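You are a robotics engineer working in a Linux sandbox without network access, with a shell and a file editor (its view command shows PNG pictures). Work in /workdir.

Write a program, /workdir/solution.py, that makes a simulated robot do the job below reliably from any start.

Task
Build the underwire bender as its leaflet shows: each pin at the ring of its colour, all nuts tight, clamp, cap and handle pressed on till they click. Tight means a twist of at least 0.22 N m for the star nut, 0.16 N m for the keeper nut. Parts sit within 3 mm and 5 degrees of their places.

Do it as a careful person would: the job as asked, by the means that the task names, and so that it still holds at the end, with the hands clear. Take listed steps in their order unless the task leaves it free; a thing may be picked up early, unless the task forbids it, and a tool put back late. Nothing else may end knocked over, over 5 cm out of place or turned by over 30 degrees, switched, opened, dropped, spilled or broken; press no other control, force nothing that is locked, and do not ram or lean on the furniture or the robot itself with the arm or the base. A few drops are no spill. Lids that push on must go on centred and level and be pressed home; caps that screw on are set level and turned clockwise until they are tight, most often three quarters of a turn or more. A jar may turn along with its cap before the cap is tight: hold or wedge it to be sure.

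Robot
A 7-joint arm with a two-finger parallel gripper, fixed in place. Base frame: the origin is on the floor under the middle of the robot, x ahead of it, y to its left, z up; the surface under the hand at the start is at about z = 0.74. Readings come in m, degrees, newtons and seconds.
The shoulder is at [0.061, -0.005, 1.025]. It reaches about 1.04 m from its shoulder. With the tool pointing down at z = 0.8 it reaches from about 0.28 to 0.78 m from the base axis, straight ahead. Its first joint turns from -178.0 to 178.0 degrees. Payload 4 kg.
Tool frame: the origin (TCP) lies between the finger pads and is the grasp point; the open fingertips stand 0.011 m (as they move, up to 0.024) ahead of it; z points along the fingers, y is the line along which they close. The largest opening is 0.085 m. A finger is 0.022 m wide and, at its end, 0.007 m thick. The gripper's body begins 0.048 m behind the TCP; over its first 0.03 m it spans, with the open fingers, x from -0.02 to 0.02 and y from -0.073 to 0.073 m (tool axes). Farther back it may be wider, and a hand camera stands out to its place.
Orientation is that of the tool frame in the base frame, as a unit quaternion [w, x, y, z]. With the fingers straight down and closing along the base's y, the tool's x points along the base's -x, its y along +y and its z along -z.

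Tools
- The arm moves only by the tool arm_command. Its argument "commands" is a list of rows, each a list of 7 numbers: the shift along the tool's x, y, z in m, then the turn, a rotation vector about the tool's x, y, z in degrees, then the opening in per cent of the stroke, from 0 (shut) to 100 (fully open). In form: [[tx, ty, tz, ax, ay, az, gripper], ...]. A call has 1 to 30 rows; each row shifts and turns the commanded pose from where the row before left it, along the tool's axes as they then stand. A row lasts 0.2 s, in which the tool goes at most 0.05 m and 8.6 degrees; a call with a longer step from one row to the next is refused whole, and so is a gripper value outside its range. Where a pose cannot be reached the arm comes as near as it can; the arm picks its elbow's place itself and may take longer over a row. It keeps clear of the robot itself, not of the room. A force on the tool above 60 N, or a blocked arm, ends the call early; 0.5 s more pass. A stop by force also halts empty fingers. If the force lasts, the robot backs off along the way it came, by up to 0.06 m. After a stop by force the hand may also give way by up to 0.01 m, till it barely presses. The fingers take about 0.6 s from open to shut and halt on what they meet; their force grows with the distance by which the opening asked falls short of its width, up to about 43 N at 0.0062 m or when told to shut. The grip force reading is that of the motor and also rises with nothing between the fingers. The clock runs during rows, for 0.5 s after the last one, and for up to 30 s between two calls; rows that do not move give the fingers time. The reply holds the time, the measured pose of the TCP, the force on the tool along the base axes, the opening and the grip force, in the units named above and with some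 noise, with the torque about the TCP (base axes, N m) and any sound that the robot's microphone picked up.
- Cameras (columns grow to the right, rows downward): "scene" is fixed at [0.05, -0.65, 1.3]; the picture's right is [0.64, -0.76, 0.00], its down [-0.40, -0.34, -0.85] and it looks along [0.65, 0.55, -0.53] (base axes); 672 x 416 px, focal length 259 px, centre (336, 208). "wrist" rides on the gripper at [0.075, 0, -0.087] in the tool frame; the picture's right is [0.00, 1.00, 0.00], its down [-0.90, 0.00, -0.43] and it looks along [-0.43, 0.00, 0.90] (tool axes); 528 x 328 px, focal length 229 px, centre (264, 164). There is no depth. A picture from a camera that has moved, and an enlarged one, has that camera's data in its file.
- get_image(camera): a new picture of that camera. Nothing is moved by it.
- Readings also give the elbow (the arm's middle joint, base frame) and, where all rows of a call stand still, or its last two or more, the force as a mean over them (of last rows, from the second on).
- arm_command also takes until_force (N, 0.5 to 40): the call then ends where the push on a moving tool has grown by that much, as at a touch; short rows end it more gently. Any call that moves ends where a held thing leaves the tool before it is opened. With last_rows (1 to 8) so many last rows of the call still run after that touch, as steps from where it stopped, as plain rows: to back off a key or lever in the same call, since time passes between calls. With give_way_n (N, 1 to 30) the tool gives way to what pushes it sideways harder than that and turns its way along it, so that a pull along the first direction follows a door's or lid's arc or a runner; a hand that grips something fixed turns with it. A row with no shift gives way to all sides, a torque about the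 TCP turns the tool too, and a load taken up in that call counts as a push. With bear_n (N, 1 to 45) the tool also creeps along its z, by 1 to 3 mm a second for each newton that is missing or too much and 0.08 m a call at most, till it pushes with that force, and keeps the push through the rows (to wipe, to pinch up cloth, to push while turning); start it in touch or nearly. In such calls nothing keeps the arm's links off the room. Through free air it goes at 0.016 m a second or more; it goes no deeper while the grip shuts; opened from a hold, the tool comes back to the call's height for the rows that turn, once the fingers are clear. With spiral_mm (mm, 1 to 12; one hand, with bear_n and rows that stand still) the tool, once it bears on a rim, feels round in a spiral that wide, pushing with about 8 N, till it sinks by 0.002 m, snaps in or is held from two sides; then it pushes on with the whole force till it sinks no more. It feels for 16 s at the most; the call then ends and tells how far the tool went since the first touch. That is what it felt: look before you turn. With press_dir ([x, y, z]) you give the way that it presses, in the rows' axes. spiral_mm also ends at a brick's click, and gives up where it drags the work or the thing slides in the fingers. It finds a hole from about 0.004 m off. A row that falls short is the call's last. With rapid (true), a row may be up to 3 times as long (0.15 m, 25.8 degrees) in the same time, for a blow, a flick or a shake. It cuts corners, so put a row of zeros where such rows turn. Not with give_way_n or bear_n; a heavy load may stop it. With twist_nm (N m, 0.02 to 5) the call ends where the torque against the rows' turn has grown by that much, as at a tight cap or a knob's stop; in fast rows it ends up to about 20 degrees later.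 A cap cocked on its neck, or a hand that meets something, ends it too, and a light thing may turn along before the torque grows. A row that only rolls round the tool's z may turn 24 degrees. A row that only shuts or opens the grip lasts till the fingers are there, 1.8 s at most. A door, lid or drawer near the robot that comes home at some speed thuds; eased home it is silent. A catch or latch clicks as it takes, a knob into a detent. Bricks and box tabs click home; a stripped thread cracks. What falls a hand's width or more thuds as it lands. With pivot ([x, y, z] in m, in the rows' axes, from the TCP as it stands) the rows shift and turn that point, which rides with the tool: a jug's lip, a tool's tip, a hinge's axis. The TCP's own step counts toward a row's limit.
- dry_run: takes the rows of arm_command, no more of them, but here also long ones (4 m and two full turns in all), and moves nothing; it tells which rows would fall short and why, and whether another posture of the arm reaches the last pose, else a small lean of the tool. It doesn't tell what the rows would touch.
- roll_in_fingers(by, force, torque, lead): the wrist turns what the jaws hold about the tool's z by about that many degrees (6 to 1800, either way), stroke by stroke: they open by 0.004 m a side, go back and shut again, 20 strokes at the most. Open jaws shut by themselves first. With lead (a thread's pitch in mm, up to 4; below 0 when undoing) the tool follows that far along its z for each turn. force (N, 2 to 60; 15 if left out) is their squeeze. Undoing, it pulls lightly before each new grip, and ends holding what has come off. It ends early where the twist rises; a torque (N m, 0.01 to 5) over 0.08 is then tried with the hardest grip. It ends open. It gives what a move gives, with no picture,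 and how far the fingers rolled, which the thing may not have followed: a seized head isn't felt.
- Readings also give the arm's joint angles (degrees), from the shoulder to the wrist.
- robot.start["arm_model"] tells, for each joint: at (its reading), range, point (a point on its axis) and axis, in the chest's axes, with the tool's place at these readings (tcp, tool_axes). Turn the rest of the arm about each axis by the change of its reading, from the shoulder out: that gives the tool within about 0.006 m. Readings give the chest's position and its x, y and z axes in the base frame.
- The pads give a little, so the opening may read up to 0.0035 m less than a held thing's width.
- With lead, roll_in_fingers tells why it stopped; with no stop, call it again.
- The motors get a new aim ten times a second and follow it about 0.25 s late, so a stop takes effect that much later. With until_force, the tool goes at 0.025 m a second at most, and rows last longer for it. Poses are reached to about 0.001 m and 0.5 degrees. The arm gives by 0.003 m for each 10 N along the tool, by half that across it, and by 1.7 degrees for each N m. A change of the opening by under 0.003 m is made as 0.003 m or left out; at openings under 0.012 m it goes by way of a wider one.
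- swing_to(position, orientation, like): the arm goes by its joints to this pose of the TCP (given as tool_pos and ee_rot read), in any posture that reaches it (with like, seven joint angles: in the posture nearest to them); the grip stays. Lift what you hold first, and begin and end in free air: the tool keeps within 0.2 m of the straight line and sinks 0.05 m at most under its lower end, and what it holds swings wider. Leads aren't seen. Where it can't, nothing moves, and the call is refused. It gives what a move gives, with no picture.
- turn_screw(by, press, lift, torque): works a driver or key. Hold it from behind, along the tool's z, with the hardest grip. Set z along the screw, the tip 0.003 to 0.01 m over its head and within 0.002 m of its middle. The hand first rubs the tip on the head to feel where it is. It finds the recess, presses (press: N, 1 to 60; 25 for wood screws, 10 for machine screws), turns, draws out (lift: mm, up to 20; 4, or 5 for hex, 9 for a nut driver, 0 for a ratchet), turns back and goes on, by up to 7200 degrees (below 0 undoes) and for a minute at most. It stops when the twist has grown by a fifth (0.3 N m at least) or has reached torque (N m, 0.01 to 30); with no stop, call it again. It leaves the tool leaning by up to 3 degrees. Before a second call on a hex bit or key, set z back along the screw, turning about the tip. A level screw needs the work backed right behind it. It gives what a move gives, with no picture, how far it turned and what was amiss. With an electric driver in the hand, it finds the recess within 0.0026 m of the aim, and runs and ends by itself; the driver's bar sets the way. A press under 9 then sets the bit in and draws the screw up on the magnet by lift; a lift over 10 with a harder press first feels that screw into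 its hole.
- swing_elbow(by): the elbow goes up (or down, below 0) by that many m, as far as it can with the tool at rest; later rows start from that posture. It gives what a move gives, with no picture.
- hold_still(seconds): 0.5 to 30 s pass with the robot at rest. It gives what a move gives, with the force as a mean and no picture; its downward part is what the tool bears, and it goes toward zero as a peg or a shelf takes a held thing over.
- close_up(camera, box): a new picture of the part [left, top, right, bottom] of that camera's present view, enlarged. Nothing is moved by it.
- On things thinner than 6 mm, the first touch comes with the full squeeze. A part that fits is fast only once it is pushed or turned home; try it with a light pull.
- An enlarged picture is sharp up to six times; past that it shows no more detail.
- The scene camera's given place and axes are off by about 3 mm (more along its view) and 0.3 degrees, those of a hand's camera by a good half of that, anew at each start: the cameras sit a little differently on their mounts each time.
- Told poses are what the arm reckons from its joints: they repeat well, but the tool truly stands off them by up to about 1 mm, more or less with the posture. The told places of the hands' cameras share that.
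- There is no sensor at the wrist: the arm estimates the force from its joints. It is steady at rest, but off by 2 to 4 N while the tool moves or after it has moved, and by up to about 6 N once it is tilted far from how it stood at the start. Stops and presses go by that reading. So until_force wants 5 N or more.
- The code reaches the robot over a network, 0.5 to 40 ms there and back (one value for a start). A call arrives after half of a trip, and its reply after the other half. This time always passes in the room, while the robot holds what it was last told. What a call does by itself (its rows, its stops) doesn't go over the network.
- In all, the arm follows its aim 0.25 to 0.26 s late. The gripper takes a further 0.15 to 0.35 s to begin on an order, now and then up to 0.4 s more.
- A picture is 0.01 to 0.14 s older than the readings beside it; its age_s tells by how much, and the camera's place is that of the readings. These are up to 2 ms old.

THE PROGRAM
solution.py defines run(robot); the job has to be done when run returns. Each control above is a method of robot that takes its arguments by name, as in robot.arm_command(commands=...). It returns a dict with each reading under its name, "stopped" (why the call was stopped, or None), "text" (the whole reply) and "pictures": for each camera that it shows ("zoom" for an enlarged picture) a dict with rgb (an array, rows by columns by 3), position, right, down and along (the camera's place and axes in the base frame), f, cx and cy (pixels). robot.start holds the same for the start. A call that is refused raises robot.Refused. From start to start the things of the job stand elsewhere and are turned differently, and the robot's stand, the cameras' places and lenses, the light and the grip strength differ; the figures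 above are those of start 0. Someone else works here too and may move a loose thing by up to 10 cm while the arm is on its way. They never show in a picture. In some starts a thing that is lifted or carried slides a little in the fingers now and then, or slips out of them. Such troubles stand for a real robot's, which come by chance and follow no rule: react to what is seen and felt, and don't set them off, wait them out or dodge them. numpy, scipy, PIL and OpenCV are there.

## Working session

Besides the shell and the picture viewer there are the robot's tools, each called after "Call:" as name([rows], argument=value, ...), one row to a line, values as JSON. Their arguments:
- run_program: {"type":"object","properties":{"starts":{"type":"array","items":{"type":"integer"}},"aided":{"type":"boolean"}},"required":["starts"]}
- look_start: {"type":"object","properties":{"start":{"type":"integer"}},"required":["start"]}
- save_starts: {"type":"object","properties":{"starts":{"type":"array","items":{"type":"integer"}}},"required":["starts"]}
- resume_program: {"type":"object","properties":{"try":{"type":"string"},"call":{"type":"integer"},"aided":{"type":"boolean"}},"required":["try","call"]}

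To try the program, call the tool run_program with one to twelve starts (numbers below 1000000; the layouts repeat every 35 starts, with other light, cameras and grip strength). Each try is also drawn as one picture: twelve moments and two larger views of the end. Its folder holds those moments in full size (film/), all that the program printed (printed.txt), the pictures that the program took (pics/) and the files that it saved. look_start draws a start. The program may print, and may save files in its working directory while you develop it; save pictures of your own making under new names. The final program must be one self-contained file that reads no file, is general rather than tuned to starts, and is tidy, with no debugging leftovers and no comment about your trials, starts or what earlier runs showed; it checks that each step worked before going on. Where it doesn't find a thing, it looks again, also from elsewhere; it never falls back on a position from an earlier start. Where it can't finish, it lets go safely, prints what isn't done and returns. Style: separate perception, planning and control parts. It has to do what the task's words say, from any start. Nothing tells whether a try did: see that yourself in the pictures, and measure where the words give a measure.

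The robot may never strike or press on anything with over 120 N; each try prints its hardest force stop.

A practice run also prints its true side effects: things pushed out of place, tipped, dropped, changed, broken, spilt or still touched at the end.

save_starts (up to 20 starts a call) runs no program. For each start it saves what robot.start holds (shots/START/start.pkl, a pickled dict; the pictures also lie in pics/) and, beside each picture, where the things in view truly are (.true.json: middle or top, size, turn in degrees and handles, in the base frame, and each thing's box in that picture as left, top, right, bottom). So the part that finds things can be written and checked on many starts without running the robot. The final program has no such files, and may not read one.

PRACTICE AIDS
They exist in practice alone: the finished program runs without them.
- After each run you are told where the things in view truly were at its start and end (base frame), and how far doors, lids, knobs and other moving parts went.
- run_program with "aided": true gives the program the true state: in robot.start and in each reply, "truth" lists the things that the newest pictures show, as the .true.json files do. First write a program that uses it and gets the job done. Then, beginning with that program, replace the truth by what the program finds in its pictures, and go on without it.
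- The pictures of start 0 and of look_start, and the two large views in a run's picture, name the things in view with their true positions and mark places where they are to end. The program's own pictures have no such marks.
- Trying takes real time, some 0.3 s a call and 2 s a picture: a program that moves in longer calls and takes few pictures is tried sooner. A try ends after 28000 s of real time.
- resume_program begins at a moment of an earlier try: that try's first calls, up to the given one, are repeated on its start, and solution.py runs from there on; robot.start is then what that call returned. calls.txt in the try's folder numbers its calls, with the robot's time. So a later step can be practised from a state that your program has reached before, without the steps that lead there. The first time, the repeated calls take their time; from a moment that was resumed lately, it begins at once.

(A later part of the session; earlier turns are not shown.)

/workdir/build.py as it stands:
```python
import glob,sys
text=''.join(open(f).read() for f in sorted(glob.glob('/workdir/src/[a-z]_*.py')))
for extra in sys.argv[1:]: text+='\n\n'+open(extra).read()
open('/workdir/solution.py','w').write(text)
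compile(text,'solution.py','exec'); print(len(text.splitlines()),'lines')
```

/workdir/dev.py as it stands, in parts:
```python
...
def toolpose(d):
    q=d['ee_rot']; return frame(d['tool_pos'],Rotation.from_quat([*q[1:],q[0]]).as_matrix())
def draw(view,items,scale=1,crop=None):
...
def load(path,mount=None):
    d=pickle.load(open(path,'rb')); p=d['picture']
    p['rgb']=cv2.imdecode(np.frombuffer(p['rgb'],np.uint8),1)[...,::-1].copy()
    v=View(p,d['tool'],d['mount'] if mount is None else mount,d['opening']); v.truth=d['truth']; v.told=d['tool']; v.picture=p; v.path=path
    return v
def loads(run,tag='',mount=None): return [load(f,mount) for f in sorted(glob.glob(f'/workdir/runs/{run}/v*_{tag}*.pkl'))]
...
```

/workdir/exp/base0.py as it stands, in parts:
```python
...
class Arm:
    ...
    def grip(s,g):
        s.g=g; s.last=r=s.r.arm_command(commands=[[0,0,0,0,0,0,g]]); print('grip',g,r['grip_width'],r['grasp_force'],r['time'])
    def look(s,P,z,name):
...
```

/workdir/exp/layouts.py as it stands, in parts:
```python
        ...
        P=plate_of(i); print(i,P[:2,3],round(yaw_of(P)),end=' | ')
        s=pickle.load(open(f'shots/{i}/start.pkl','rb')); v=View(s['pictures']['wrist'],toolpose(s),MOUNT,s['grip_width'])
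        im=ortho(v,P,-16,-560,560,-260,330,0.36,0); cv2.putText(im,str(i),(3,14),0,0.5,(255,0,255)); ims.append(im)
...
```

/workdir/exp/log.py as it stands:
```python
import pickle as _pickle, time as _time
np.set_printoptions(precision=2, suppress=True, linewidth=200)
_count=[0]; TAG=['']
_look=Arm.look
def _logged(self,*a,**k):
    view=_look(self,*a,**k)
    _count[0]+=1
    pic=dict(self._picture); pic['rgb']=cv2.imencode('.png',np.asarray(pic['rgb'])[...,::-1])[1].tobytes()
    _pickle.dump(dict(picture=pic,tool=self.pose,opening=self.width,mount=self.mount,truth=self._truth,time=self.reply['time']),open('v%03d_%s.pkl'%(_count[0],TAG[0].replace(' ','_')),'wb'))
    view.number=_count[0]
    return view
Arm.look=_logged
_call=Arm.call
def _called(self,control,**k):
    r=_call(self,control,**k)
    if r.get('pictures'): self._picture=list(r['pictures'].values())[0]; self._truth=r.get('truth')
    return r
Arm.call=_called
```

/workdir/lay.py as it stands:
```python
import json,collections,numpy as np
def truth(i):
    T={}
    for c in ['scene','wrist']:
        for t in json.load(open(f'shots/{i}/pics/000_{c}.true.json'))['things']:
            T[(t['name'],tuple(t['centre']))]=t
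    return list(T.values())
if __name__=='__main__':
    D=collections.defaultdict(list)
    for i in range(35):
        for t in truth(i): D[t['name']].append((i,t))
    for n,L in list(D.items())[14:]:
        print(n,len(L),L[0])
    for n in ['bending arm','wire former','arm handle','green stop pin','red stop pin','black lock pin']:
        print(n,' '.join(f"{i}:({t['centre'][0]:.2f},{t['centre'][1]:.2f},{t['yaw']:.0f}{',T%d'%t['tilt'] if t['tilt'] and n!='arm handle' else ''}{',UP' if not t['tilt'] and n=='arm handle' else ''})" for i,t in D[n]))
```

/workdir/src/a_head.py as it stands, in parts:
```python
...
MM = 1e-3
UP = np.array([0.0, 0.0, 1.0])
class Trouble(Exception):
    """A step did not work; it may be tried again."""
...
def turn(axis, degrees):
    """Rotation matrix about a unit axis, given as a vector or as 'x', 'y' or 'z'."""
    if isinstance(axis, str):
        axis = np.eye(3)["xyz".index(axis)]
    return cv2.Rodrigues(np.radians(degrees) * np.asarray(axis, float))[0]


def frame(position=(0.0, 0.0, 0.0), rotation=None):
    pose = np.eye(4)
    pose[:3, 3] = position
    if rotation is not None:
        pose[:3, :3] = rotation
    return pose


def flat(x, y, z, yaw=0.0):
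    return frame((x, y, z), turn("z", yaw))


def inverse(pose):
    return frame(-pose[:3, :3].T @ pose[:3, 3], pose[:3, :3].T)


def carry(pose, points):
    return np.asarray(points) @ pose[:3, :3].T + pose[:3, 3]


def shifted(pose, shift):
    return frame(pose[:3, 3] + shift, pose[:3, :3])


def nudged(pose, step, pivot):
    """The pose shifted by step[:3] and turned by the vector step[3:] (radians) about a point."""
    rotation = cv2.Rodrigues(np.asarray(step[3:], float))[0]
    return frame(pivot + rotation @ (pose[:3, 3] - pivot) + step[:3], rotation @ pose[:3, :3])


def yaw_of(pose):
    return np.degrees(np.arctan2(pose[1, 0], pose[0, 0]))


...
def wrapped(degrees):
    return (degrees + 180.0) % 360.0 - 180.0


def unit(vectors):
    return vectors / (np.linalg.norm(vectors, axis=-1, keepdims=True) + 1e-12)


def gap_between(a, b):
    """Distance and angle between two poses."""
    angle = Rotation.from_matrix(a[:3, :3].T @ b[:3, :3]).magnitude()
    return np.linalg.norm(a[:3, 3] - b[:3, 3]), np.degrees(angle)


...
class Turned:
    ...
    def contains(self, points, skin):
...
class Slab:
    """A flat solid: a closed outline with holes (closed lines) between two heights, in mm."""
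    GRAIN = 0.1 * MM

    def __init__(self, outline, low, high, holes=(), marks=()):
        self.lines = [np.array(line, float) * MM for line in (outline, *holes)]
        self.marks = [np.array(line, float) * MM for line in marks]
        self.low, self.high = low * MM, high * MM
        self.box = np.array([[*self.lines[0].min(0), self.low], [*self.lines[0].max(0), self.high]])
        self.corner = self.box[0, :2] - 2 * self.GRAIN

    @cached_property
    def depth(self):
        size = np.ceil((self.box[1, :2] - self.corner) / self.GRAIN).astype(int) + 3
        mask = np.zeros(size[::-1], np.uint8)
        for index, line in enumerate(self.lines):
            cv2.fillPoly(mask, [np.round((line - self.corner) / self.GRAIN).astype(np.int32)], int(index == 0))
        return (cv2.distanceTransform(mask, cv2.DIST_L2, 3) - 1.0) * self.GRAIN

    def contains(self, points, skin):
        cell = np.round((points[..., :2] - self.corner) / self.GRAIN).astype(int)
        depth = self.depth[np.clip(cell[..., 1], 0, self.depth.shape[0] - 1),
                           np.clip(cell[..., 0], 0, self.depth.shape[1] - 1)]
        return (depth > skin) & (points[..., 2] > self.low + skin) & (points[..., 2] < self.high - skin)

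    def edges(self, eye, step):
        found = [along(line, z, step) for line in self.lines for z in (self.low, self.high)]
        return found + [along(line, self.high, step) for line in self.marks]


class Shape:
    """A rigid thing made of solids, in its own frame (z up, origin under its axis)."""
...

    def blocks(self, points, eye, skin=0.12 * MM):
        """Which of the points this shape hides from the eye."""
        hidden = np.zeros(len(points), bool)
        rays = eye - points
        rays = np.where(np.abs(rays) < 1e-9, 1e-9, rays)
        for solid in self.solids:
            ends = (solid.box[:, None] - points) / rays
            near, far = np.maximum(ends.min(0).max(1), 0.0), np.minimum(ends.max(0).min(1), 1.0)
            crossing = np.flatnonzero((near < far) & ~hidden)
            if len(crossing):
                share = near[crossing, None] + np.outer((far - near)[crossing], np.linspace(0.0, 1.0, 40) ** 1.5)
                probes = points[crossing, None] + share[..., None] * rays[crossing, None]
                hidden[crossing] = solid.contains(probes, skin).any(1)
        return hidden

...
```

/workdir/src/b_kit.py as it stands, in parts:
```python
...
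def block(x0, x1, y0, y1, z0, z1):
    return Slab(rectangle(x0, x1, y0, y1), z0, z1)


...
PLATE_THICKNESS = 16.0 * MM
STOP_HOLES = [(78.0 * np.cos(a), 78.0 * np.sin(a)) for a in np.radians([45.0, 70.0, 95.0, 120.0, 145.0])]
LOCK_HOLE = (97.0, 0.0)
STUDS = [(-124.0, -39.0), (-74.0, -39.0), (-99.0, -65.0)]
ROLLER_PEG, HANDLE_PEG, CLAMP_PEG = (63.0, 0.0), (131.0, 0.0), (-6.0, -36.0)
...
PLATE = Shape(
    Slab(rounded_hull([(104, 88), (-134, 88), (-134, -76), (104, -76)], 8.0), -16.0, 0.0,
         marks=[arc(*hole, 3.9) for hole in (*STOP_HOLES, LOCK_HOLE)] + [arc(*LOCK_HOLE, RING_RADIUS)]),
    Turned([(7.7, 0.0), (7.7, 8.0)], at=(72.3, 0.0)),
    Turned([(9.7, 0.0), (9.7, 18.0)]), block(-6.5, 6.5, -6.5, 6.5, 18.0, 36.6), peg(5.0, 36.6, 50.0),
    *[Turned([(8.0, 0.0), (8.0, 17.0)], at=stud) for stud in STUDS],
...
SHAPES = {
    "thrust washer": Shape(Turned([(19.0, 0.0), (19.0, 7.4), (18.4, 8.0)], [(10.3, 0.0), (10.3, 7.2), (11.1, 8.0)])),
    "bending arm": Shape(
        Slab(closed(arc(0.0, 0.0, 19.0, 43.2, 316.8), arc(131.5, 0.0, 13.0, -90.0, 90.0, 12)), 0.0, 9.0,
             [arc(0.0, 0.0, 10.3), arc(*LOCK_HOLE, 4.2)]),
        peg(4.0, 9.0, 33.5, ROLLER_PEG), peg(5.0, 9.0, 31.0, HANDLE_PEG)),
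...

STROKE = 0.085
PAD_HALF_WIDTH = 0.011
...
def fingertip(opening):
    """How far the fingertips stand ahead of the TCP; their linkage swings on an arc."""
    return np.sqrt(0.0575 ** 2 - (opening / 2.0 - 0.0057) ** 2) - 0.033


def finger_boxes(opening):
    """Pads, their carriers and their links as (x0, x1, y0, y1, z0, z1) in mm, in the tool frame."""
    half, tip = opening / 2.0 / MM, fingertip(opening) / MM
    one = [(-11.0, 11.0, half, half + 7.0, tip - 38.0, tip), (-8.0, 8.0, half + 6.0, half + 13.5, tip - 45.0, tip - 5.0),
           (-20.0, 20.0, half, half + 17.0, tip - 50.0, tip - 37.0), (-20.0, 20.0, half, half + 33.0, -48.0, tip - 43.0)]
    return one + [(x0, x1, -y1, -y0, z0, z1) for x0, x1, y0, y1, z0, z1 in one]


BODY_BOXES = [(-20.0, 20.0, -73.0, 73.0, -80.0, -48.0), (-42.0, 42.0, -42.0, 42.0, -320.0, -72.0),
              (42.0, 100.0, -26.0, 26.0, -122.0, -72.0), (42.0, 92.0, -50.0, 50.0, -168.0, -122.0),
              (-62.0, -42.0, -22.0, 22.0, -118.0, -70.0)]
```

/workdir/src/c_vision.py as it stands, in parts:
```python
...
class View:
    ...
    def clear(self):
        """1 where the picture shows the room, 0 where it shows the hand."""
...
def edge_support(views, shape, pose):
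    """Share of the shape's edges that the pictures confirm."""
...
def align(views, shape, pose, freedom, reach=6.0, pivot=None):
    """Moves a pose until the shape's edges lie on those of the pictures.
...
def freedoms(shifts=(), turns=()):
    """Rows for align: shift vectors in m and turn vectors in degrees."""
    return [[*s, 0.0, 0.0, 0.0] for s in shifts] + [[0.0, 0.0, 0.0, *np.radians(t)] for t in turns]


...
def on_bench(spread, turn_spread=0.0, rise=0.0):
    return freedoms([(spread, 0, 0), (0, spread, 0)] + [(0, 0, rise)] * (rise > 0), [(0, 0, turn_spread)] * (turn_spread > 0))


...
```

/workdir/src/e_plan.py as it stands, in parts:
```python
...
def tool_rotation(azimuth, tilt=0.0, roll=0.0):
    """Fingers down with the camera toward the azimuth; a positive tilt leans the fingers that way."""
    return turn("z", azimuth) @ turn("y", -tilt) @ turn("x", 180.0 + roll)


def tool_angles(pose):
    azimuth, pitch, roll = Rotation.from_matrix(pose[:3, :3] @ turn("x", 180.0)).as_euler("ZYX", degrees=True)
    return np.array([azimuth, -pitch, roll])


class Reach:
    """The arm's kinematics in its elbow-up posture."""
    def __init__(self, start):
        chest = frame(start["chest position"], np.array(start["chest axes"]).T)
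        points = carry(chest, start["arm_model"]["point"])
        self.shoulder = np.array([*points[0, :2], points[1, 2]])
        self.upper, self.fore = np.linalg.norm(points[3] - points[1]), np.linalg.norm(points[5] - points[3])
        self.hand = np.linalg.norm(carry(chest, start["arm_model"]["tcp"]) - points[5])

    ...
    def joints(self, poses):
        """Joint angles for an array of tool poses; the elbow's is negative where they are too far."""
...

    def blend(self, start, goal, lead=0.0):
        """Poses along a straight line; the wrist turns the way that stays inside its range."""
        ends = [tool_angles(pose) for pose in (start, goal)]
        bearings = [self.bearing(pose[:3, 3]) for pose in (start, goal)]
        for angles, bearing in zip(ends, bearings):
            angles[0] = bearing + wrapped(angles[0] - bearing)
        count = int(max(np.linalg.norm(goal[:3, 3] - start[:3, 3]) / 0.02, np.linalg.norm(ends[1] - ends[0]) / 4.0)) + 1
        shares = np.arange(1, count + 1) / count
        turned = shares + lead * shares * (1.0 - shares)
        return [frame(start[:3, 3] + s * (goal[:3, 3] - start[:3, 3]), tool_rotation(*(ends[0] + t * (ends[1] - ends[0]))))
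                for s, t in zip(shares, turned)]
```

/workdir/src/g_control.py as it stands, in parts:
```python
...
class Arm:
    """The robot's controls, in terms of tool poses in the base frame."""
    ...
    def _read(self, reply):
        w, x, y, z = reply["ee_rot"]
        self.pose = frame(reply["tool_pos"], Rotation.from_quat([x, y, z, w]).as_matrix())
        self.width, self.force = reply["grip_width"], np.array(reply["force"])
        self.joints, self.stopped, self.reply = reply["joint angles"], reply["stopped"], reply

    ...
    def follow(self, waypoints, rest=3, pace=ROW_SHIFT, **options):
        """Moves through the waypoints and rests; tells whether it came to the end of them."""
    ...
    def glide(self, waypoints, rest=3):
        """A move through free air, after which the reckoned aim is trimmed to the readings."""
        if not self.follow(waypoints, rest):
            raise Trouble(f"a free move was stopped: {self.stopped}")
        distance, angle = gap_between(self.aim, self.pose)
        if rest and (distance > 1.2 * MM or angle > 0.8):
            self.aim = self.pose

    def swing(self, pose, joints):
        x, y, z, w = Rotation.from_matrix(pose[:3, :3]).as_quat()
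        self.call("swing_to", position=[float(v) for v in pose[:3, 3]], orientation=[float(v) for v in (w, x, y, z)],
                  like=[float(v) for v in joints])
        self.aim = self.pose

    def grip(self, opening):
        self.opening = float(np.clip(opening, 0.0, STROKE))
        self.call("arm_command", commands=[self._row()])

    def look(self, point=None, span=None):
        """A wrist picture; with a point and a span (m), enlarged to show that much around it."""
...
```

View /workdir/v/a.png

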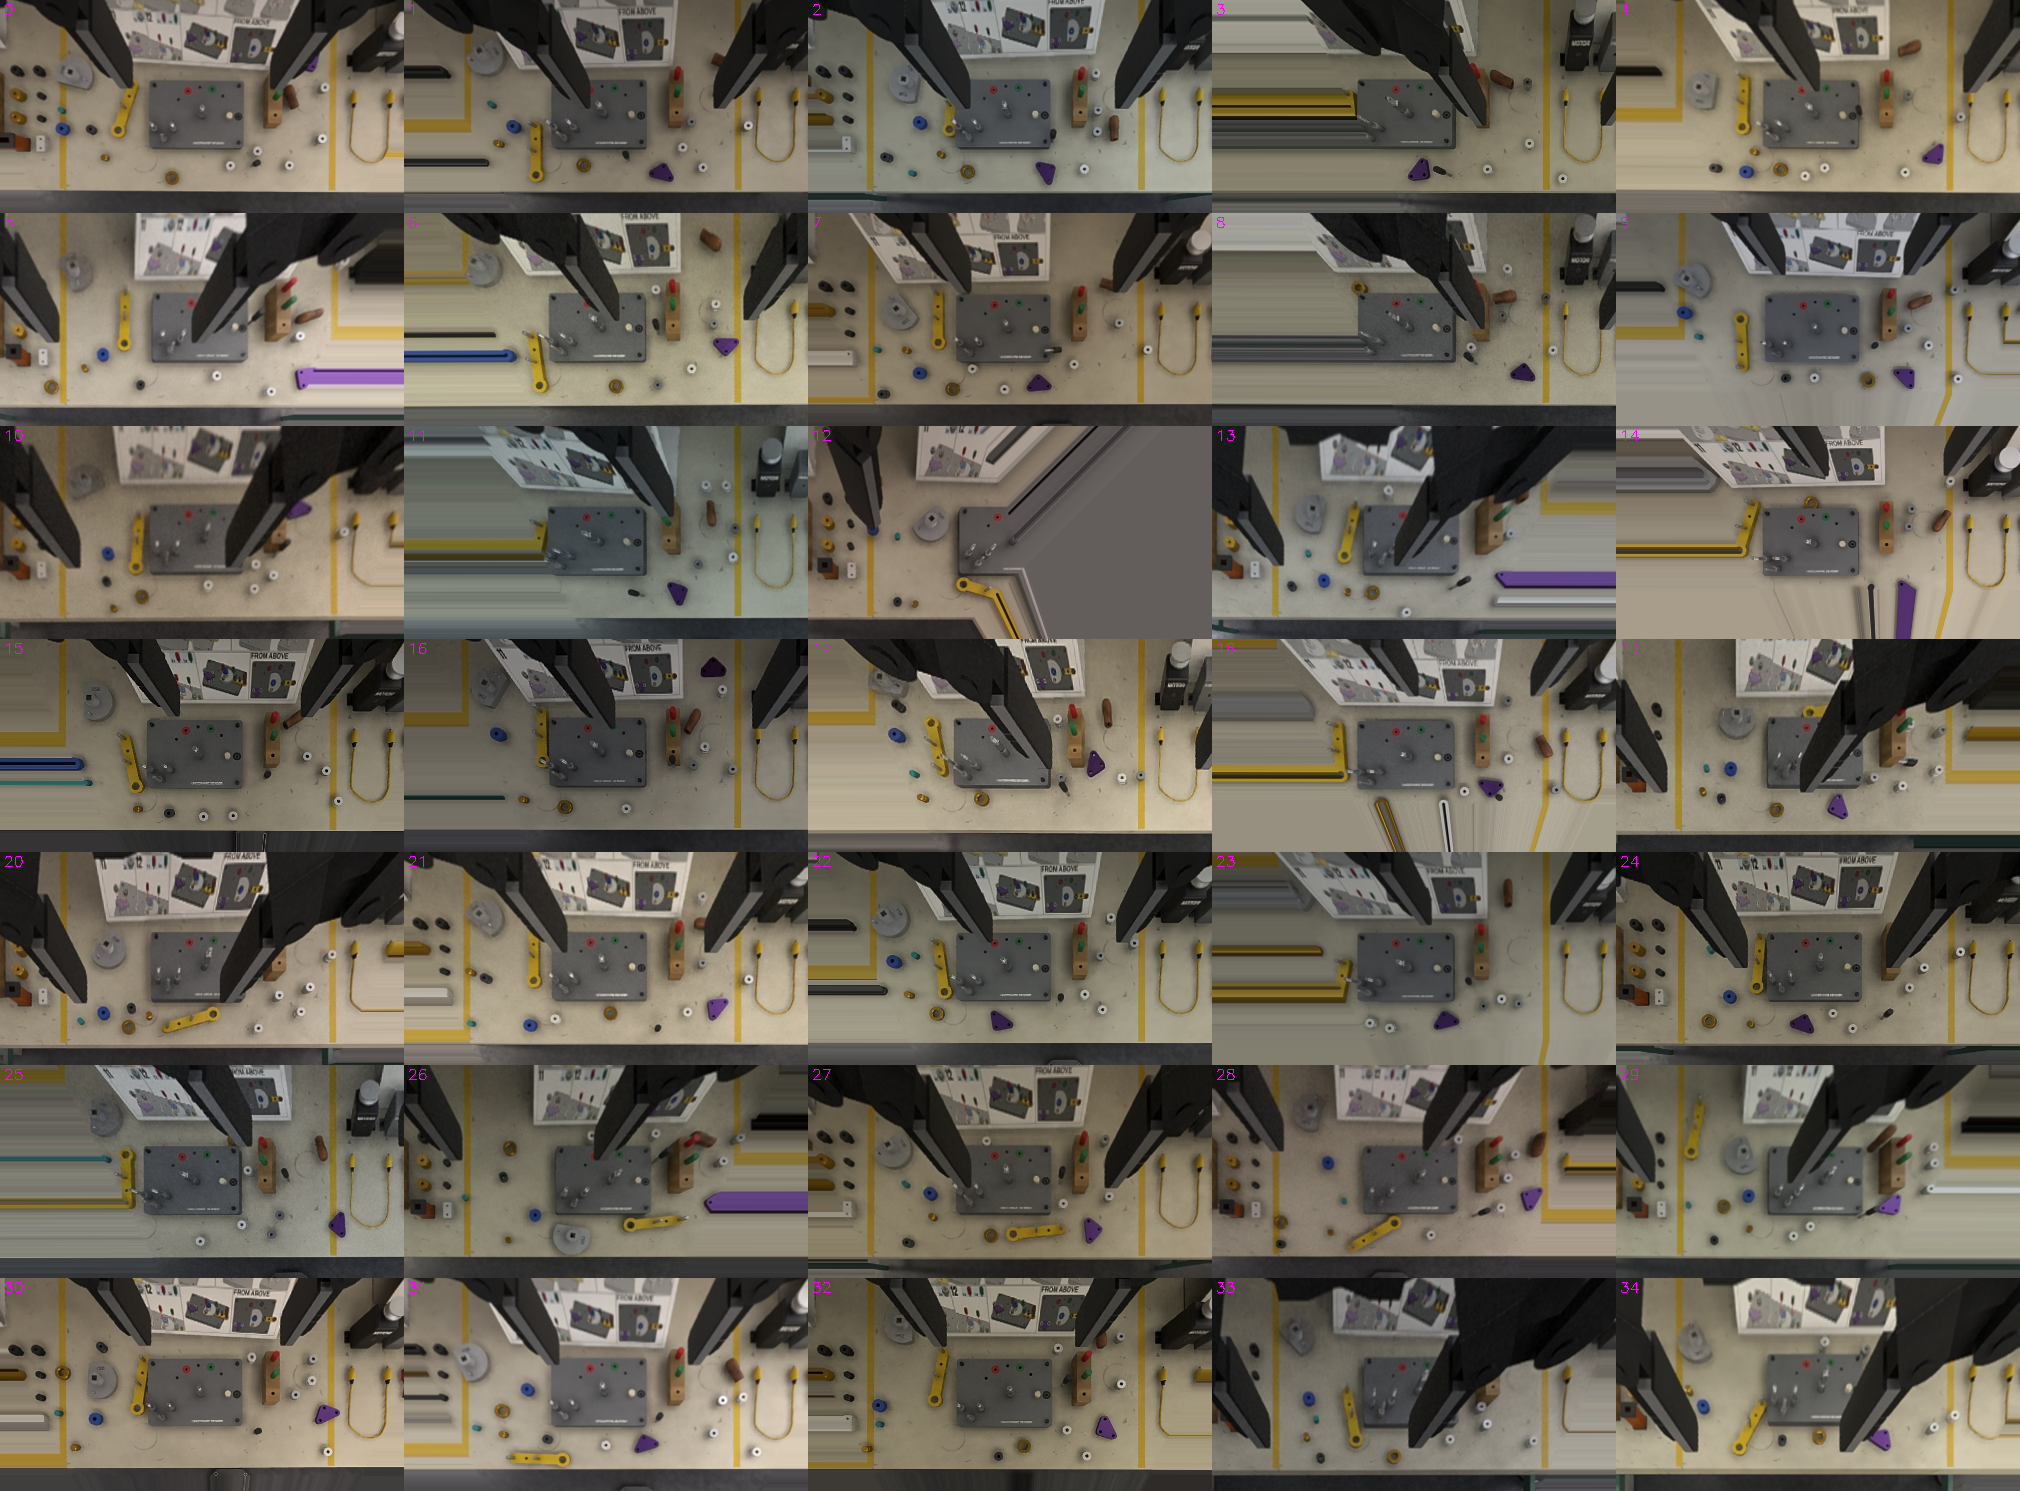

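```bash
cd /workdir && python3 - <<'E'
import re
s=open('src/a_head.py').read()
s=s.replace('''    def blocks(self, points, eye, skin=0.12 * MM):''','''    @cached_property
    def surface(self):
        """Points on the surface, 2 mm apart at most."""
        axes = [np.linspace(low + 0.2 * MM, high - 0.2 * MM, int((high - low) / (2 * MM)) + 2) for low, high in self.box.T]
        grid = np.stack(np.meshgrid(*axes, indexing="ij"), -1)
        inside = np.any([solid.contains(grid, 0.0) for solid in self.solids], axis=0)
        return grid[inside & ~ndimage.binary_erosion(inside)]

    def blocks(self, points, eye, skin=0.12 * MM):''')
s=s.replace('''def unit(vectors):''','''def heading(vector):
    return np.degrees(np.arctan2(vector[1], vector[0]))


def unit(vectors):''')
open('src/a_head.py','w').write(s)
s=open('src/b_kit.py').read()
s=s.replace('''STROKE = 0.085''','''

@dataclass(frozen=True)
class Pinch:
    """Two opposite faces of a part; lengths in mm."""
    point: tuple            # midway between them
    width: float
    depth: float            # how far the fingertips pass that point while the part stands upright
    across: tuple = None    # the line of closing; None on a round body
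    cost: float = 0.0


PINCHES = {
    "thrust washer": [Pinch((0, 0, 4), 38.0, 2.5)],
    "bending arm": [Pinch((56, 0, 4.5), 26.0, 3.0, (0, 1, 0)), Pinch((*ROLLER_PEG, 20), 8.0, 9.5, cost=12.0)],
    "black lock pin": [Pinch((0, 0, 42), 16.0, 8.0)],
    "wire former": [Pinch((0, 0, 16), 32.0, 4.5)],
    "star nut": [Pinch((0, 0, 12), 33.0, 5.5)],
    "bending roller": [Pinch((0, 0, 7), 24.0, 5.0)],
    "wire clamp": [Pinch((0, 0, 8), 18.0, 4.5)],
    "arm handle": [Pinch((0, 0, 39), 25.5, 13.0), Pinch((0, 0, 31), 62.0, 0.0, (0, 0, 1), cost=15.0)],
    "roller cap": [Pinch((0, 0, 6.5), 16.0, 3.5)],
    "guide roller": [Pinch((0, 0, 7), 24.0, 5.0)],
    "keeper plate": [Pinch((0, -13, 4), 46.0, 2.5, (0, 1, 0)),
                     *[Pinch((side * 12.0, -12.5, 4), 56.0, 2.5, (side * 0.721, 0.693, 0), cost=6.0) for side in (-1, 1)]],
    "keeper nut": [Pinch((0, 0, 12), 23.5, 6.0)],
    "red stop pin": [Pinch((0, 0, 25), 16.0, 9.0)],
    "green stop pin": [Pinch((0, 0, 25), 16.0, 9.0)],
}


@dataclass(frozen=True)
class Step:
    """One part put in its place; lengths in mm."""
    name: str
    seat: tuple             # where the part's origin goes, in the frame of its carrier
    entry: float            # how far above the seat it first meets its peg or hole
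    fit: str = "loose"      # or "press" or "screw"
    carrier: str = None     # the part that bears the seat; None for the base plate
    twist: float = 0.0      # N m


STEPS = [
    Step("thrust washer", (0, 0, 0), 50),
    Step("bending arm", (0, 0, 8), 42),
    Step("black lock pin", (*LOCK_HOLE, -21), 30, carrier="bending arm"),
    Step("wire former", (0, 0, 18), 32),
    Step("star nut", (0, 0, 40), 10, "screw", twist=0.22),
    Step("bending roller", (*ROLLER_PEG, 9), 24.5, carrier="bending arm"),
    Step("wire clamp", (*CLAMP_PEG, 10), 11, "press", "wire former"),
    Step("arm handle", (*HANDLE_PEG, 9), 22, "press", "bending arm"),
    Step("roller cap", (*ROLLER_PEG, 23), 10.5, "press", "bending arm"),
    *[Step("guide roller", (*stud, 17), entry) for stud, entry in zip(STUDS, (30, 30, 24))],
    Step("keeper plate", (-99, -39, 31), 16),
    *[Step("keeper nut", (*stud, 39), 8, "screw", twist=0.16) for stud in STUDS[:2]],
    Step("red stop pin", (*STOP_HOLES[3], -7), 7),
    Step("green stop pin", (*STOP_HOLES[1], -7), 7),
]


@dataclass(eq=False)
class Part:
    name: str
    pose: np.ndarray = None
    seated: bool = False

    @property
    def shape(self):
        return SHAPES[self.name]

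    @property
    def is_round(self):
        return all(isinstance(solid, Turned) for solid in self.shape.solids)

    @property
    def middle(self):
        return carry(self.pose, self.shape.middle)


STROKE = 0.085''')
open('src/b_kit.py','w').write(s)
E
cat > src/f_grasp.py <<'E'


FINGER_GAP = 4.0 * MM
HOVER = 50.0 * MM
TILTS = (0, 10, -10, 20, -20, 30, -30, 35, -35, 40, -40, 45, -45, 50, 55)


def hand_boxes(*openings):
    """Rows of (low corner, high corner) in the tool frame."""
    boxes = np.array([box for opening in openings for box in finger_boxes(opening)] + BODY_BOXES) * MM
    return np.stack([boxes[:, 0::2], boxes[:, 1::2]], 1)


def load_box(shape, hold):
    points = carry(hold, shape.surface)
    return np.array([[points.min(0), points.max(0)]])


def spans(tool, boxes):
    """Lowest and highest coordinates of each box in the base frame."""
    middles, halves = carry(tool, boxes.mean(1)), (boxes[:, 1] - boxes[:, 0]) / 2.0 @ np.abs(tool[:3, :3]).T
    return middles - halves, middles + halves


def clearance(tool, boxes, points, limit, above=-np.inf):
    """Least distance, up to the limit, from the boxes to those points that stand above a height."""
    low, high = spans(tool, boxes)
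    least, most = low.min(0) - limit, high.max(0) + limit
    points = points[points[:, 2] > max(least[2], above)]
    points = points[((points > least) & (points < most)).all(1)]
    local, found = carry(inverse(tool), points).astype(np.float32), limit
    for box, bottom in zip(boxes.astype(np.float32), low[:, 2]):
        near = local[points[:, 2] > bottom - limit]
        if len(near):
            gaps = np.maximum(np.maximum(box[0] - near, near - box[1]), 0.0)
            found = min(found, float(np.sqrt(np.einsum("ij,ij->i", gaps, gaps).min())))
    return found


def pinch_azimuths(pinch, pose):
    """The tool's azimuths at which level jaws meet the faces squarely."""
    if pinch.across is None and abs(pose[2, 2]) > 0.96:
        return np.arange(0.0, 360.0, 10.0)
    across = unit(np.cross(pose[:3, 2], UP)) if pinch.across is None else pose[:3, :3] @ pinch.across
    return heading(across) + np.array([-90.0, 90.0]) if abs(across[2]) < 0.25 else np.empty(0)


def pinch_pose(pinch, pose, azimuth, tilt, floor):
    """The tool's pose for a pinch: the pads cover the faces and stay off the bench."""
    point = carry(pose, np.array(pinch.point) * MM)
    depth = pinch.depth * MM if pose[2, 2] > 0.96 else min(point[2] - floor - 1.5 * MM, 12.0 * MM)
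    rotation, tip = tool_rotation(azimuth, tilt), fingertip(pinch.width * MM)
    anchor = rotation @ (-PAD_HALF_WIDTH * np.clip(tilt / 50.0, -1.0, 1.0), 0.0, tip)
    corner = rotation @ (-PAD_HALF_WIDTH * np.sign(tilt), 0.0, tip)
    return frame(point - (anchor[0], anchor[1], depth + corner[2]), rotation)


def squared_up(hold, pinch):
    """A part's pose in the tool frame once the closing pads have centred and squared it."""
    point = carry(hold, np.array(pinch.point) * MM)
    if pinch.across is None:
        axis = hold[:3, 2]
        step = np.cross(axis, unit(axis * (1.0, 0.0, 1.0)))
    else:
        across = unit(hold[:3, :3] @ pinch.across)
        step = np.cross(across, (0.0, np.sign(across[1]), 0.0))
    return nudged(hold, np.array([0.0, -point[1], 0.0, *step]), point)


@dataclass
class Move:
    """A way to take a part and to set it down."""
    pinch: Pinch
    pick: np.ndarray
    hold: np.ndarray
    place: np.ndarray
    cost: float

    @property
    def opening(self):
        return min(self.pinch.width * MM + 2.0 * FINGER_GAP, STROKE)


class Planner:
    """Chooses grasps, places and routes that the arm can reach and that keep the hand clear."""
    AMPLE, LEAST, ROUTE_GAP = 9.0 * MM, 1.5 * MM, 14.0 * MM

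    def __init__(self, reach, bench):
        self.reach, self.bench = reach, bench

    def posture_costs(self, tools, rise):
        """What each pose costs the arm, there and that much higher up."""
        tools = np.array(tools)
        raised = tools.copy()
        raised[:, 2, 3] += rise
        slack = np.minimum(self.reach.slack(tools), self.reach.slack(raised))
        lean = np.degrees(np.arccos(np.clip(-tools[:, 2, 2], -1.0, 1.0)))
        wrist = self.reach.joints(tools)[:, 6]
        costs = (lean / 12.0) ** 2 + (wrist / 100.0) ** 2 + 0.02 * np.maximum(16.0 - slack, 0.0) ** 2
        return np.where(slack > 0.0, costs, np.inf)

    def crowding(self, tool, boxes, points):
        """What the hand's nearness to other things costs at a grasp."""
        bottoms = spans(tool, boxes)[0][:, 2]
        pads, body = bottoms[:-len(BODY_BOXES)].min(), bottoms[-len(BODY_BOXES):].min()
        gap = clearance(tool, boxes, points, self.AMPLE, min(pads, body - 2.0 * self.AMPLE))
        if body - self.bench.z < 2.0 * self.AMPLE or gap < self.LEAST:
            return np.inf
        return 0.5 * ((self.AMPLE - gap) / MM) ** 2

    def cheapest(self, tools, costs, boxes, points):
        best = (np.inf, None)
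        for index in np.argsort(costs):
            if costs[index] >= best[0]:
                break
            total = costs[index] + self.crowding(tools[index], boxes, points)
            if total < best[0]:
                best = (total, tools[index])
        return best

    def grasps(self, part):
        """(cost, pinch, tool pose) of the grasps within reach, the cheapest first."""
        found = [(pinch, pinch_pose(pinch, part.pose, azimuth, tilt, self.bench.z)) for pinch in PINCHES[part.name]
                 for azimuth in pinch_azimuths(pinch, part.pose) for tilt in TILTS]
        costs = self.posture_costs([tool for _, tool in found], HOVER) if found else []
        return sorted(((cost + pinch.cost, pinch, tool) for cost, (pinch, tool) in zip(costs, found) if cost < np.inf),
                      key=lambda grasp: grasp[0])

    def placing(self, part, pinch, hold, goals, rise, most_lean, points):
        """(cost, tool pose) of the best way to bring a held part to one of the goals, given as (cost, pose)."""
        spins = [flat(0, 0, 0, spin) for spin in (range(0, 360, 10) if part.is_round else [0])]
        tools = np.array([goal @ spin for _, goal in goals for spin in spins]) @ inverse(hold)
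        costs = np.repeat([cost for cost, _ in goals], len(spins)) + self.posture_costs(tools, rise)
        costs[(-tools[:, 2, 2] < np.cos(np.radians(most_lean + 0.5))) | (np.abs(tools[:, 2, 1]) > 0.1)] = np.inf
        width = pinch.width * MM
        return self.cheapest(tools, costs, hand_boxes(width, width + 2.0 * FINGER_GAP), points)

    def move(self, part, goals, rise, most_lean):
        """The cheapest way to take a part to one of the goals, or None."""
        points, own = self.bench.obstacles(part), carry(part.pose, part.shape.surface)
        best, known = Move(None, None, None, None, np.inf), {}
        for cost, pinch, tool in self.grasps(part):
            if cost >= best.cost:
                break
            hold = squared_up(inverse(tool) @ part.pose, pinch)
            key = (pinch, *np.round(hold[:3, 2:] if part.is_round else hold[:3], 3).ravel())
            if key not in known:
                known[key] = self.placing(part, pinch, hold, goals, rise, most_lean, points)
            cost, place = cost + known[key][0], known[key][1]
            if cost < best.cost:
                width = pinch.width * MM
                opened = min(width + 2.0 * FINGER_GAP, STROKE)
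                cost += self.crowding(tool, hand_boxes(width, opened), points)
                if cost < best.cost and clearance(tool, hand_boxes(opened), own, MM) >= 0.8 * MM:
                    best = Move(pinch, tool, hold, place, cost)
        return best if best.cost < np.inf else None

    def route(self, start, goal, boxes, without=None):
        """Waypoints up, across and down, as low as keeps the hand and its load clear."""
        points = self.bench.obstacles(without)
        floor = self.bench.z + self.ROUTE_GAP - min(spans(frame(rotation=end[:3, :3]), boxes)[0][:, 2].min() for end in (start, goal))
        lowest = max(start[2, 3], goal[2, 3], floor)
        for rise, inward in itertools.product((0.0, 0.015, 0.03, 0.05, 0.08, 0.12, 0.2), (0.0, 0.06, 0.14)):
            ends = [shifted(end, (lowest + rise - end[2, 3]) * UP) for end in (start, goal)]
            across = self.reach.blend(*ends, inward)
            if self.reach.slack(ends + across).min() > min(0.0, self.reach.slack([start, goal]).min()) - 4.0 and all(
                    clearance(tool, boxes, points, self.ROUTE_GAP) >= self.ROUTE_GAP for tool in across):
                return [ends[0], *across, goal]
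        raise Trouble("there is no clear way for the hand")
E
python3 - <<'E'
s=open('/workdir/src/e_plan.py').read()
a=s.index('    def blend(')
s=s[:a]+'''    def blend(self, start, goal, inward=0.0):
        """Poses along a line that bows inward by that much; the wrist turns the way that stays inside its range."""
        ends = [tool_angles(pose) for pose in (start, goal)]
        for angles, pose in zip(ends, (start, goal)):
            bearing = self.bearing(pose[:3, 3])
            angles[0] = bearing + wrapped(angles[0] - bearing)
        way = goal[:3, 3] - start[:3, 3]
        bow = inward * unit((self.shoulder - start[:3, 3] - way / 2.0) * (1.0, 1.0, 0.0))
        count = int(max((np.linalg.norm(way) + 2.0 * inward) / 0.02, np.linalg.norm(ends[1] - ends[0]) / 4.0)) + 1
        return [frame(start[:3, 3] + share * way + 4.0 * share * (1.0 - share) * bow,
                      tool_rotation(*(ends[0] + share * (ends[1] - ends[0])))) for share in np.arange(1, count + 1) / count]
'''
open('/workdir/src/e_plan.py','w').write(s)
E
cat > exp/phys.py <<'E'
def tpose(t):
    sh=SHAPES[t['name']]
    if t['tilt']>60:
        R=turn('z',t['yaw']-105)@turn('y',t['tilt'])
    else: R=turn('z',t['yaw'])
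    return frame(np.array(t['centre'])-R@sh.middle,R)
class Bench:
    def __init__(s,plate,parts):
        s.plate,s.parts=plate,parts; s.z=plate[2,3]-PLATE_THICKNESS
        u,v=np.meshgrid(np.arange(-228,193,8.),np.arange(0,320,8.))
        leaf=np.dstack([u,145-u*0.07+v*0.5,-16+v*0.866]).reshape(-1,3)*MM
        rack=Shape(block(168,210,-25,105,-16,14)).surface
        s.fixed=carry(plate,np.vstack([leaf,rack,PLATE.surface[PLATE.surface[:,2]>-0.015]]))
    def obstacles(s,without=None):
        return np.vstack([s.fixed]+[carry(p.pose,p.shape.surface) for p in s.parts if p is not without and p.pose is not None])
def say(arm,tag):
    r=arm.reply
    print(f"  {tag}: t={r['time']:.1f} err",(arm.pose-arm.aim)[:3,3]*1e3,'z %.1f'%(arm.pose[2,3]*1e3),'F',arm.force,'M',np.array(r['moment']),'w %.1f'%(arm.width*1e3),'gf',r['grasp_force'],arm.stopped,{k:r[k] for k in r if k not in ('stopped','text','time','tool_pos','ee_rot','force','moment','grip_width','grasp_force','joint angles','elbow','truth','pictures','chest position','chest axes',"joints allow a turn about the tool's z of")} or '')
def trim(arm,goal,tol=0.35*MM,tries=3):
    for k in range(tries):
        err=goal[:3,3]-arm.pose[:3,3]
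        if np.linalg.norm(err[:2])<tol: break
        arm.follow([shifted(arm.aim,err*(1,1,0))],rest=2)
    print('   trim',k,(goal-arm.pose)[:3,3]*1e3,round(gap_between(goal,arm.pose)[1],2))
def in_hand(view,part,hold):
    R=view.tool[:3,:3]; pose=view.tool@hold
    turns=[R[:,1]*3.0,R[:,0]*0.5]+([] if part.is_round else [pose[:3,2]*2.0])
    pose=align([view],part.shape,pose,freedoms([R[:,0]*2*MM,R[:,1]*0.7*MM,R[:,2]*1.0*MM],turns),6.0)
    return inverse(view.tool)@pose,edge_support([view],part.shape,pose)
class Job:
    def __init__(s,robot,state):
        s.arm=Arm(robot); s.reach=Reach(state['start']); s.arm.mount=state['mount']; s.arm.opening=s.arm.width
        s.bench=Bench(state['plate'],state['parts']); s.plan=Planner(s.reach,s.bench)
    def part(s,name,seated=False): return [p for p in s.bench.parts if p.name==name and p.seated==seated][0]
    def seat(s,step,plate=None):
        base=s.bench.plate if step.carrier is None else s.part(step.carrier,True).pose
        pose=base@frame(np.array(step.seat)*MM)
        return pose if plate is None else plate@inverse(s.bench.plate)@pose
    def pick(s,part,move):
        arm=s.arm; arm.opening=move.opening
        arm.glide(s.plan.route(arm.aim,shifted(move.pick,HOVER*UP),hand_boxes(move.opening)))
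        TAG[0]='pre '+part.name; view=arm.look(part.middle,part.shape.size.max()*1.2+0.03)
        lying=abs(part.pose[2,2])<0.9
        pose=align([view],part.shape,part.pose,on_bench(3*MM,3.0*(lying or not part.is_round),0.4*MM),10.0)
        print('  seen',(pose-part.pose)[:3,3]*1e3,round(yaw_of(pose)-yaw_of(part.pose),2),'support %.2f'%edge_support([view],part.shape,pose))
        pick=pose@inverse(part.pose)@move.pick; part.pose=pose
        arm.follow([shifted(pick,(HOVER-5*MM)*UP),shifted(pick,20*MM*UP)],rest=0,until_force=10)
        arm.follow([pick],until_force=8); say(arm,'down')
        arm.grip(0); say(arm,'grip')
        hold=squared_up(inverse(arm.pose)@pose,move.pinch)
        arm.glide([shifted(arm.aim,HOVER*UP)],rest=0); say(arm,'lift')
        return hold
    def bring(s,part,move,hold,step):
        arm=s.arm
        above=shifted(move.place,(step.entry+22)*MM*UP)
        arm.glide(s.plan.route(arm.aim,above,np.vstack([hand_boxes(arm.width),load_box(part.shape,hold)]),part))
        TAG[0]='hand '+part.name; view=arm.look(carry(arm.pose@hold,part.shape.middle),part.shape.size.max()*1.1+0.015)
        new,sup=in_hand(view,part,hold); print('  in hand',(new-hold)[:3,3]*1e3,np.degrees(Rotation.from_matrix(new[:3,:3]@hold[:3,:3].T).as_rotvec()),'support %.2f'%sup,'w',arm.width)
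        hold=new
        TAG[0]='wide '+part.name; view=arm.look()
        view.screens+= [(part.shape,view.tool@hold)]+[(p.shape,p.pose) for p in s.bench.parts if p.seated]
        seat=s.seat(step)
        plate=align([view],PLATE,s.bench.plate,on_bench(1*MM,0.2,0.5*MM),3.0,pivot=seat[:3,3]); local=s.seat(step,plate)
        print('  plate',(local-seat)[:3,3]*1e3,'support %.2f'%edge_support([view],PLATE,plate))
        if part.is_round:
            now=arm.pose@hold; local=local@flat(0,0,0,yaw_of(inverse(local)@now))
        place=local@inverse(hold)
        ready=shifted(place,(step.entry+3)*MM*UP)
        arm.glide([ready]); trim(arm,ready)
        return place,hold
    def lower(s,place,force=10,deeper=1.0):
        arm=s.arm
        arm.follow([shifted(arm.aim,(place[2,3]-deeper*MM-arm.pose[2,3])*UP)],rest=0,until_force=force); say(arm,'lower')
        print('   left',(arm.pose-place)[:3,3]*1e3)
        return arm.pose[2,3]-place[2,3]
    def release(s,part,move,hold,step):
        arm=s.arm; arm.grip(move.opening); say(arm,'open')
        arm.glide([shifted(arm.aim,(step.entry*MM+0.035)*UP)]); 
        seat=s.seat(step); part.pose=seat; part.seated=True
        s.check(part,seat)
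    def check(s,part,seat):
        arm=s.arm
        TAG[0]='post '+part.name; view=arm.look(part.middle,part.shape.size.max()*1.2+0.05)
        view.screens+=[(p.shape,p.pose) for p in s.bench.parts if p.seated and p is not part]+[(PLATE,s.bench.plate)]
        part.pose=align([view],part.shape,seat,on_bench(0.5*MM,1.0*(not part.is_round),1*MM),4.0)
        print('  post',(inverse(seat)@part.pose)[:3,3]*1e3,round(yaw_of(inverse(seat)@part.pose),2),'support %.2f'%edge_support([view],part.shape,part.pose),
           [(np.round(carry(inverse(s.bench.plate),t['centre'])*1e3,1).tolist(),t['tilt'],t['yaw']) for t in view_truth(arm) if t['name']==part.name])
    def loose(s,step,lean=45):
        part=s.part(step.name); t=_time.process_time()
        move=s.plan.move(part,[(0,s.seat(step))],(step.entry+22)*MM,lean)
        print(step.name,'cost %.1f'%move.cost,tool_angles(move.pick),tool_angles(move.place),'plan %.1f s'%(_time.process_time()-t))
        hold=s.pick(part,move); place,hold=s.bring(part,move,hold,step)
        return part,move,hold,place
def view_truth(arm):
    t=arm._truth or []
    return t['things'] if isinstance(t,dict) else t
E
python3 - <<'E'
import pickle,numpy as np,json
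from lay import truth
plate,mount=pickle.load(open('runs/010_start0/he.pkl','rb'))
s=pickle.load(open('shots/0/start.pkl','rb'))
st={k:(np.array(s[k]).tolist() if k!='arm_model' else {a:np.array(b).tolist() for a,b in s[k].items()}) for k in ('chest position','chest axes','arm_model')}
T=truth(0)+[dict(name='red stop pin',centre=[0.653,0.003,0.78],yaw=-90,tilt=0)]
open('exp/state0.py','w').write(f"STATE=dict(plate=np.array({plate.tolist()}),mount=np.array({mount.tolist()}),start={st},parts=[Part(t['name'],tpose(t)) for t in {[{k:t[k] for k in ('name','centre','yaw','tilt')} for t in T]}])\n")
print(len(T), s.keys())
E
cat > exp/p1.py <<'E'
def run(robot):
    job=Job(robot,STATE); arm=job.arm
    p=arm.pose[:3,3].copy(); home=frame(p,tool_rotation(job.reach.bearing(p),0))
    arm.swing(home,job.reach.joints([home])[0])
    arm.glide([shifted(home,-0.2*UP)])
    for step in STEPS[:4]:
        part,move,hold,place=job.loose(step)
        left=job.lower(place)
        if left>3*MM:
            print('STUCK'); TAG[0]='stuck'; arm.look(); return
        job.release(part,move,hold,step)
E
python3 build.py exp/log.py exp/phys.py exp/state0.py exp/p1.py
```

```text
17 dict_keys(['stopped', 'text', 'time', 'tool_pos', 'ee_rot', 'force', 'moment', 'grip_width', 'grasp_force', 'joint angles', 'elbow', 'chest position', 'chest axes', 'pictures', 'arm_model'])
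1107 lines
```

Call:
run_program(starts=[0], aided=true)

```text
start 0: the program crashed; ended at 8 s after 2 calls; force stops 0; side effects: none; picture: runs/011_start0/film.png
truly, at the start (base frame, m): thrust washer middle [0.404, 0.273, 0.744], turned 179.0 degrees; bending arm middle [0.593, 0.4, 0.757], turned -18.0 degrees; black lock pin middle [0.439, 0.053, 0.766], turned -93.0 degrees; green stop pin middle [0.609, 0.003, 0.78], turned -90.0 degrees; wire former middle [0.692, 0.537, 0.751], turned -14.0 degrees; bending roller middle [0.534, 0.493, 0.747], turned -14.0 degrees; guide roller middle [0.44, -0.046, 0.747], turned -10.0 degrees; guide roller middle [0.478, 0.041, 0.747], turned -73.0 degrees; guide roller middle [0.438, 0.114, 0.747], turned -163.0 degrees; keeper plate middle [0.722, -0.105, 0.744], turned -58.0 degrees; star nut middle [0.534, 0.566, 0.749], turned 176.0 degrees; wire clamp middle [0.458, 0.455, 0.748], turned 13.0 degrees; roller cap middle [0.587, 0.575, 0.746], turned 52.0 degrees; arm handle middle [0.625, -0.05, 0.752], turned 128.0 degrees; keeper nut middle [0.511, -0.132, 0.749], turned 98.0 degrees; keeper nut middle [0.648, -0.138, 0.749], turned -113.0 degrees
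truly, at the end (base frame, m): thrust washer middle [0.404, 0.273, 0.744], turned 179.0 degrees; bending arm middle [0.593, 0.4, 0.757], turned -18.0 degrees; black lock pin middle [0.439, 0.053, 0.766], turned -93.0 degrees; green stop pin middle [0.609, 0.003, 0.78], turned -90.0 degrees; red stop pin middle [0.653, 0.003, 0.78], turned -90.0 degrees; wire former middle [0.692, 0.537, 0.751], turned -14.0 degrees; guide roller middle [0.44, -0.046, 0.747], turned -10.0 degrees; guide roller middle [0.478, 0.041, 0.747], turned -73.0 degrees; guide roller middle [0.438, 0.114, 0.747], turned -163.0 degrees; keeper plate middle [0.722, -0.105, 0.744], turned -58.0 degrees; star nut middle [0.534, 0.566, 0.749], turned 176.0 degrees; wire clamp middle [0.458, 0.455, 0.748], turned 13.0 degrees; arm handle middle [0.625, -0.05, 0.752], turned 128.0 degrees; keeper nut middle [0.511, -0.132, 0.749], turned 98.0 degrees; keeper nut middle [0.648, -0.138, 0.749], turned -113.0 degrees
Traceback (most recent call last):
  File "solution.py", line 897, in call
    reply = getattr(self.robot, control)(**arguments)
Refused: 100.23529411764704 is not a number from 0 to 100

The above exception was the direct cause of the following exception:

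Traceback (most recent call last):
  File "solution.py", line 1101, in run
    arm.glide([shifted(home,-0.2*UP)])
    ~~~~~~~~~^^^^^^^^^^^^^^^^^^^^^^^^^
  File "solution.py", line 943, in glide
    if not self.follow(waypoints, rest):
           ~~~~~~~~~~~^^^^^^^^^^^^^^^^^
  File "solution.py", line 934, in follow
    self.call("arm_command", commands=[row for row, _ in batch], **options)
    ~~~~~~~~~^^^^^^^^^^^^^^^^^^^^^^^^^^^^^^^^^^^^^^^^^^^^^^^^^^^^^^^^^^^^^^
  File "solution.py", line 990, in _called
    r=_call(self,control,**k)
  File "solution.py", line 899, in call
    raise Trouble(f"{control} was refused: {refusal}") from refusal
<run_path>.Trouble: arm_command was refused: 100.23529411764704 is not a number from 0 to 100
```

```bash
cd /workdir && sed -i 's/s.arm.opening=s.arm.width$/s.arm.opening=state.get("opening",STROKE)/' exp/phys.py && cat >> exp/phys.py <<'E'
def dump(job,name,**extra):
    _pickle.dump(dict(plate=job.bench.plate,mount=job.arm.mount,opening=job.arm.opening,aim=job.arm.aim,time=job.arm.reply['time'],parts=[(p.name,p.pose,p.seated) for p in job.bench.parts],extra=extra),open(f'state_{name}.pkl','wb'))
def restore(robot,blob):
    import base64
    d=_pickle.loads(base64.b64decode(blob)); d['parts']=[Part(*p) for p in d['parts']]; d['start']=STATE['start']
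    robot.start.setdefault('pictures',{})
    if 'wrist' not in robot.start['pictures']: robot.start['pictures']['wrist']=dict(f=228.6,rgb=np.zeros((328,528,3)))
    job=Job(robot,d); job.arm.aim=d['aim']; return job,d['extra']
E
cat > exp/blob.py <<'E'
import sys,base64,pickle
run,name=sys.argv[1:3]
raw=open(f'/workdir/runs/{run}/state_{name}.pkl','rb').read()
open('/workdir/exp/blobbed.py','w').write(f'BLOB={base64.b64encode(raw)!r}\n')
t=pickle.loads(raw)['time']
print('time',t,[l.strip() for l in open(f'/workdir/runs/{run}/calls.txt') if l.split()[0].isdigit() and abs(float(l.split()[1])-t)<0.3])
E
sed -i 's/^        job.release(part,move,hold,step)/        job.release(part,move,hold,step); dump(job,step.name.split()[-1])/' exp/p1.py; python3 build.py exp/log.py exp/phys.py exp/state0.py exp/p1.py
```

```text
1115 lines
```

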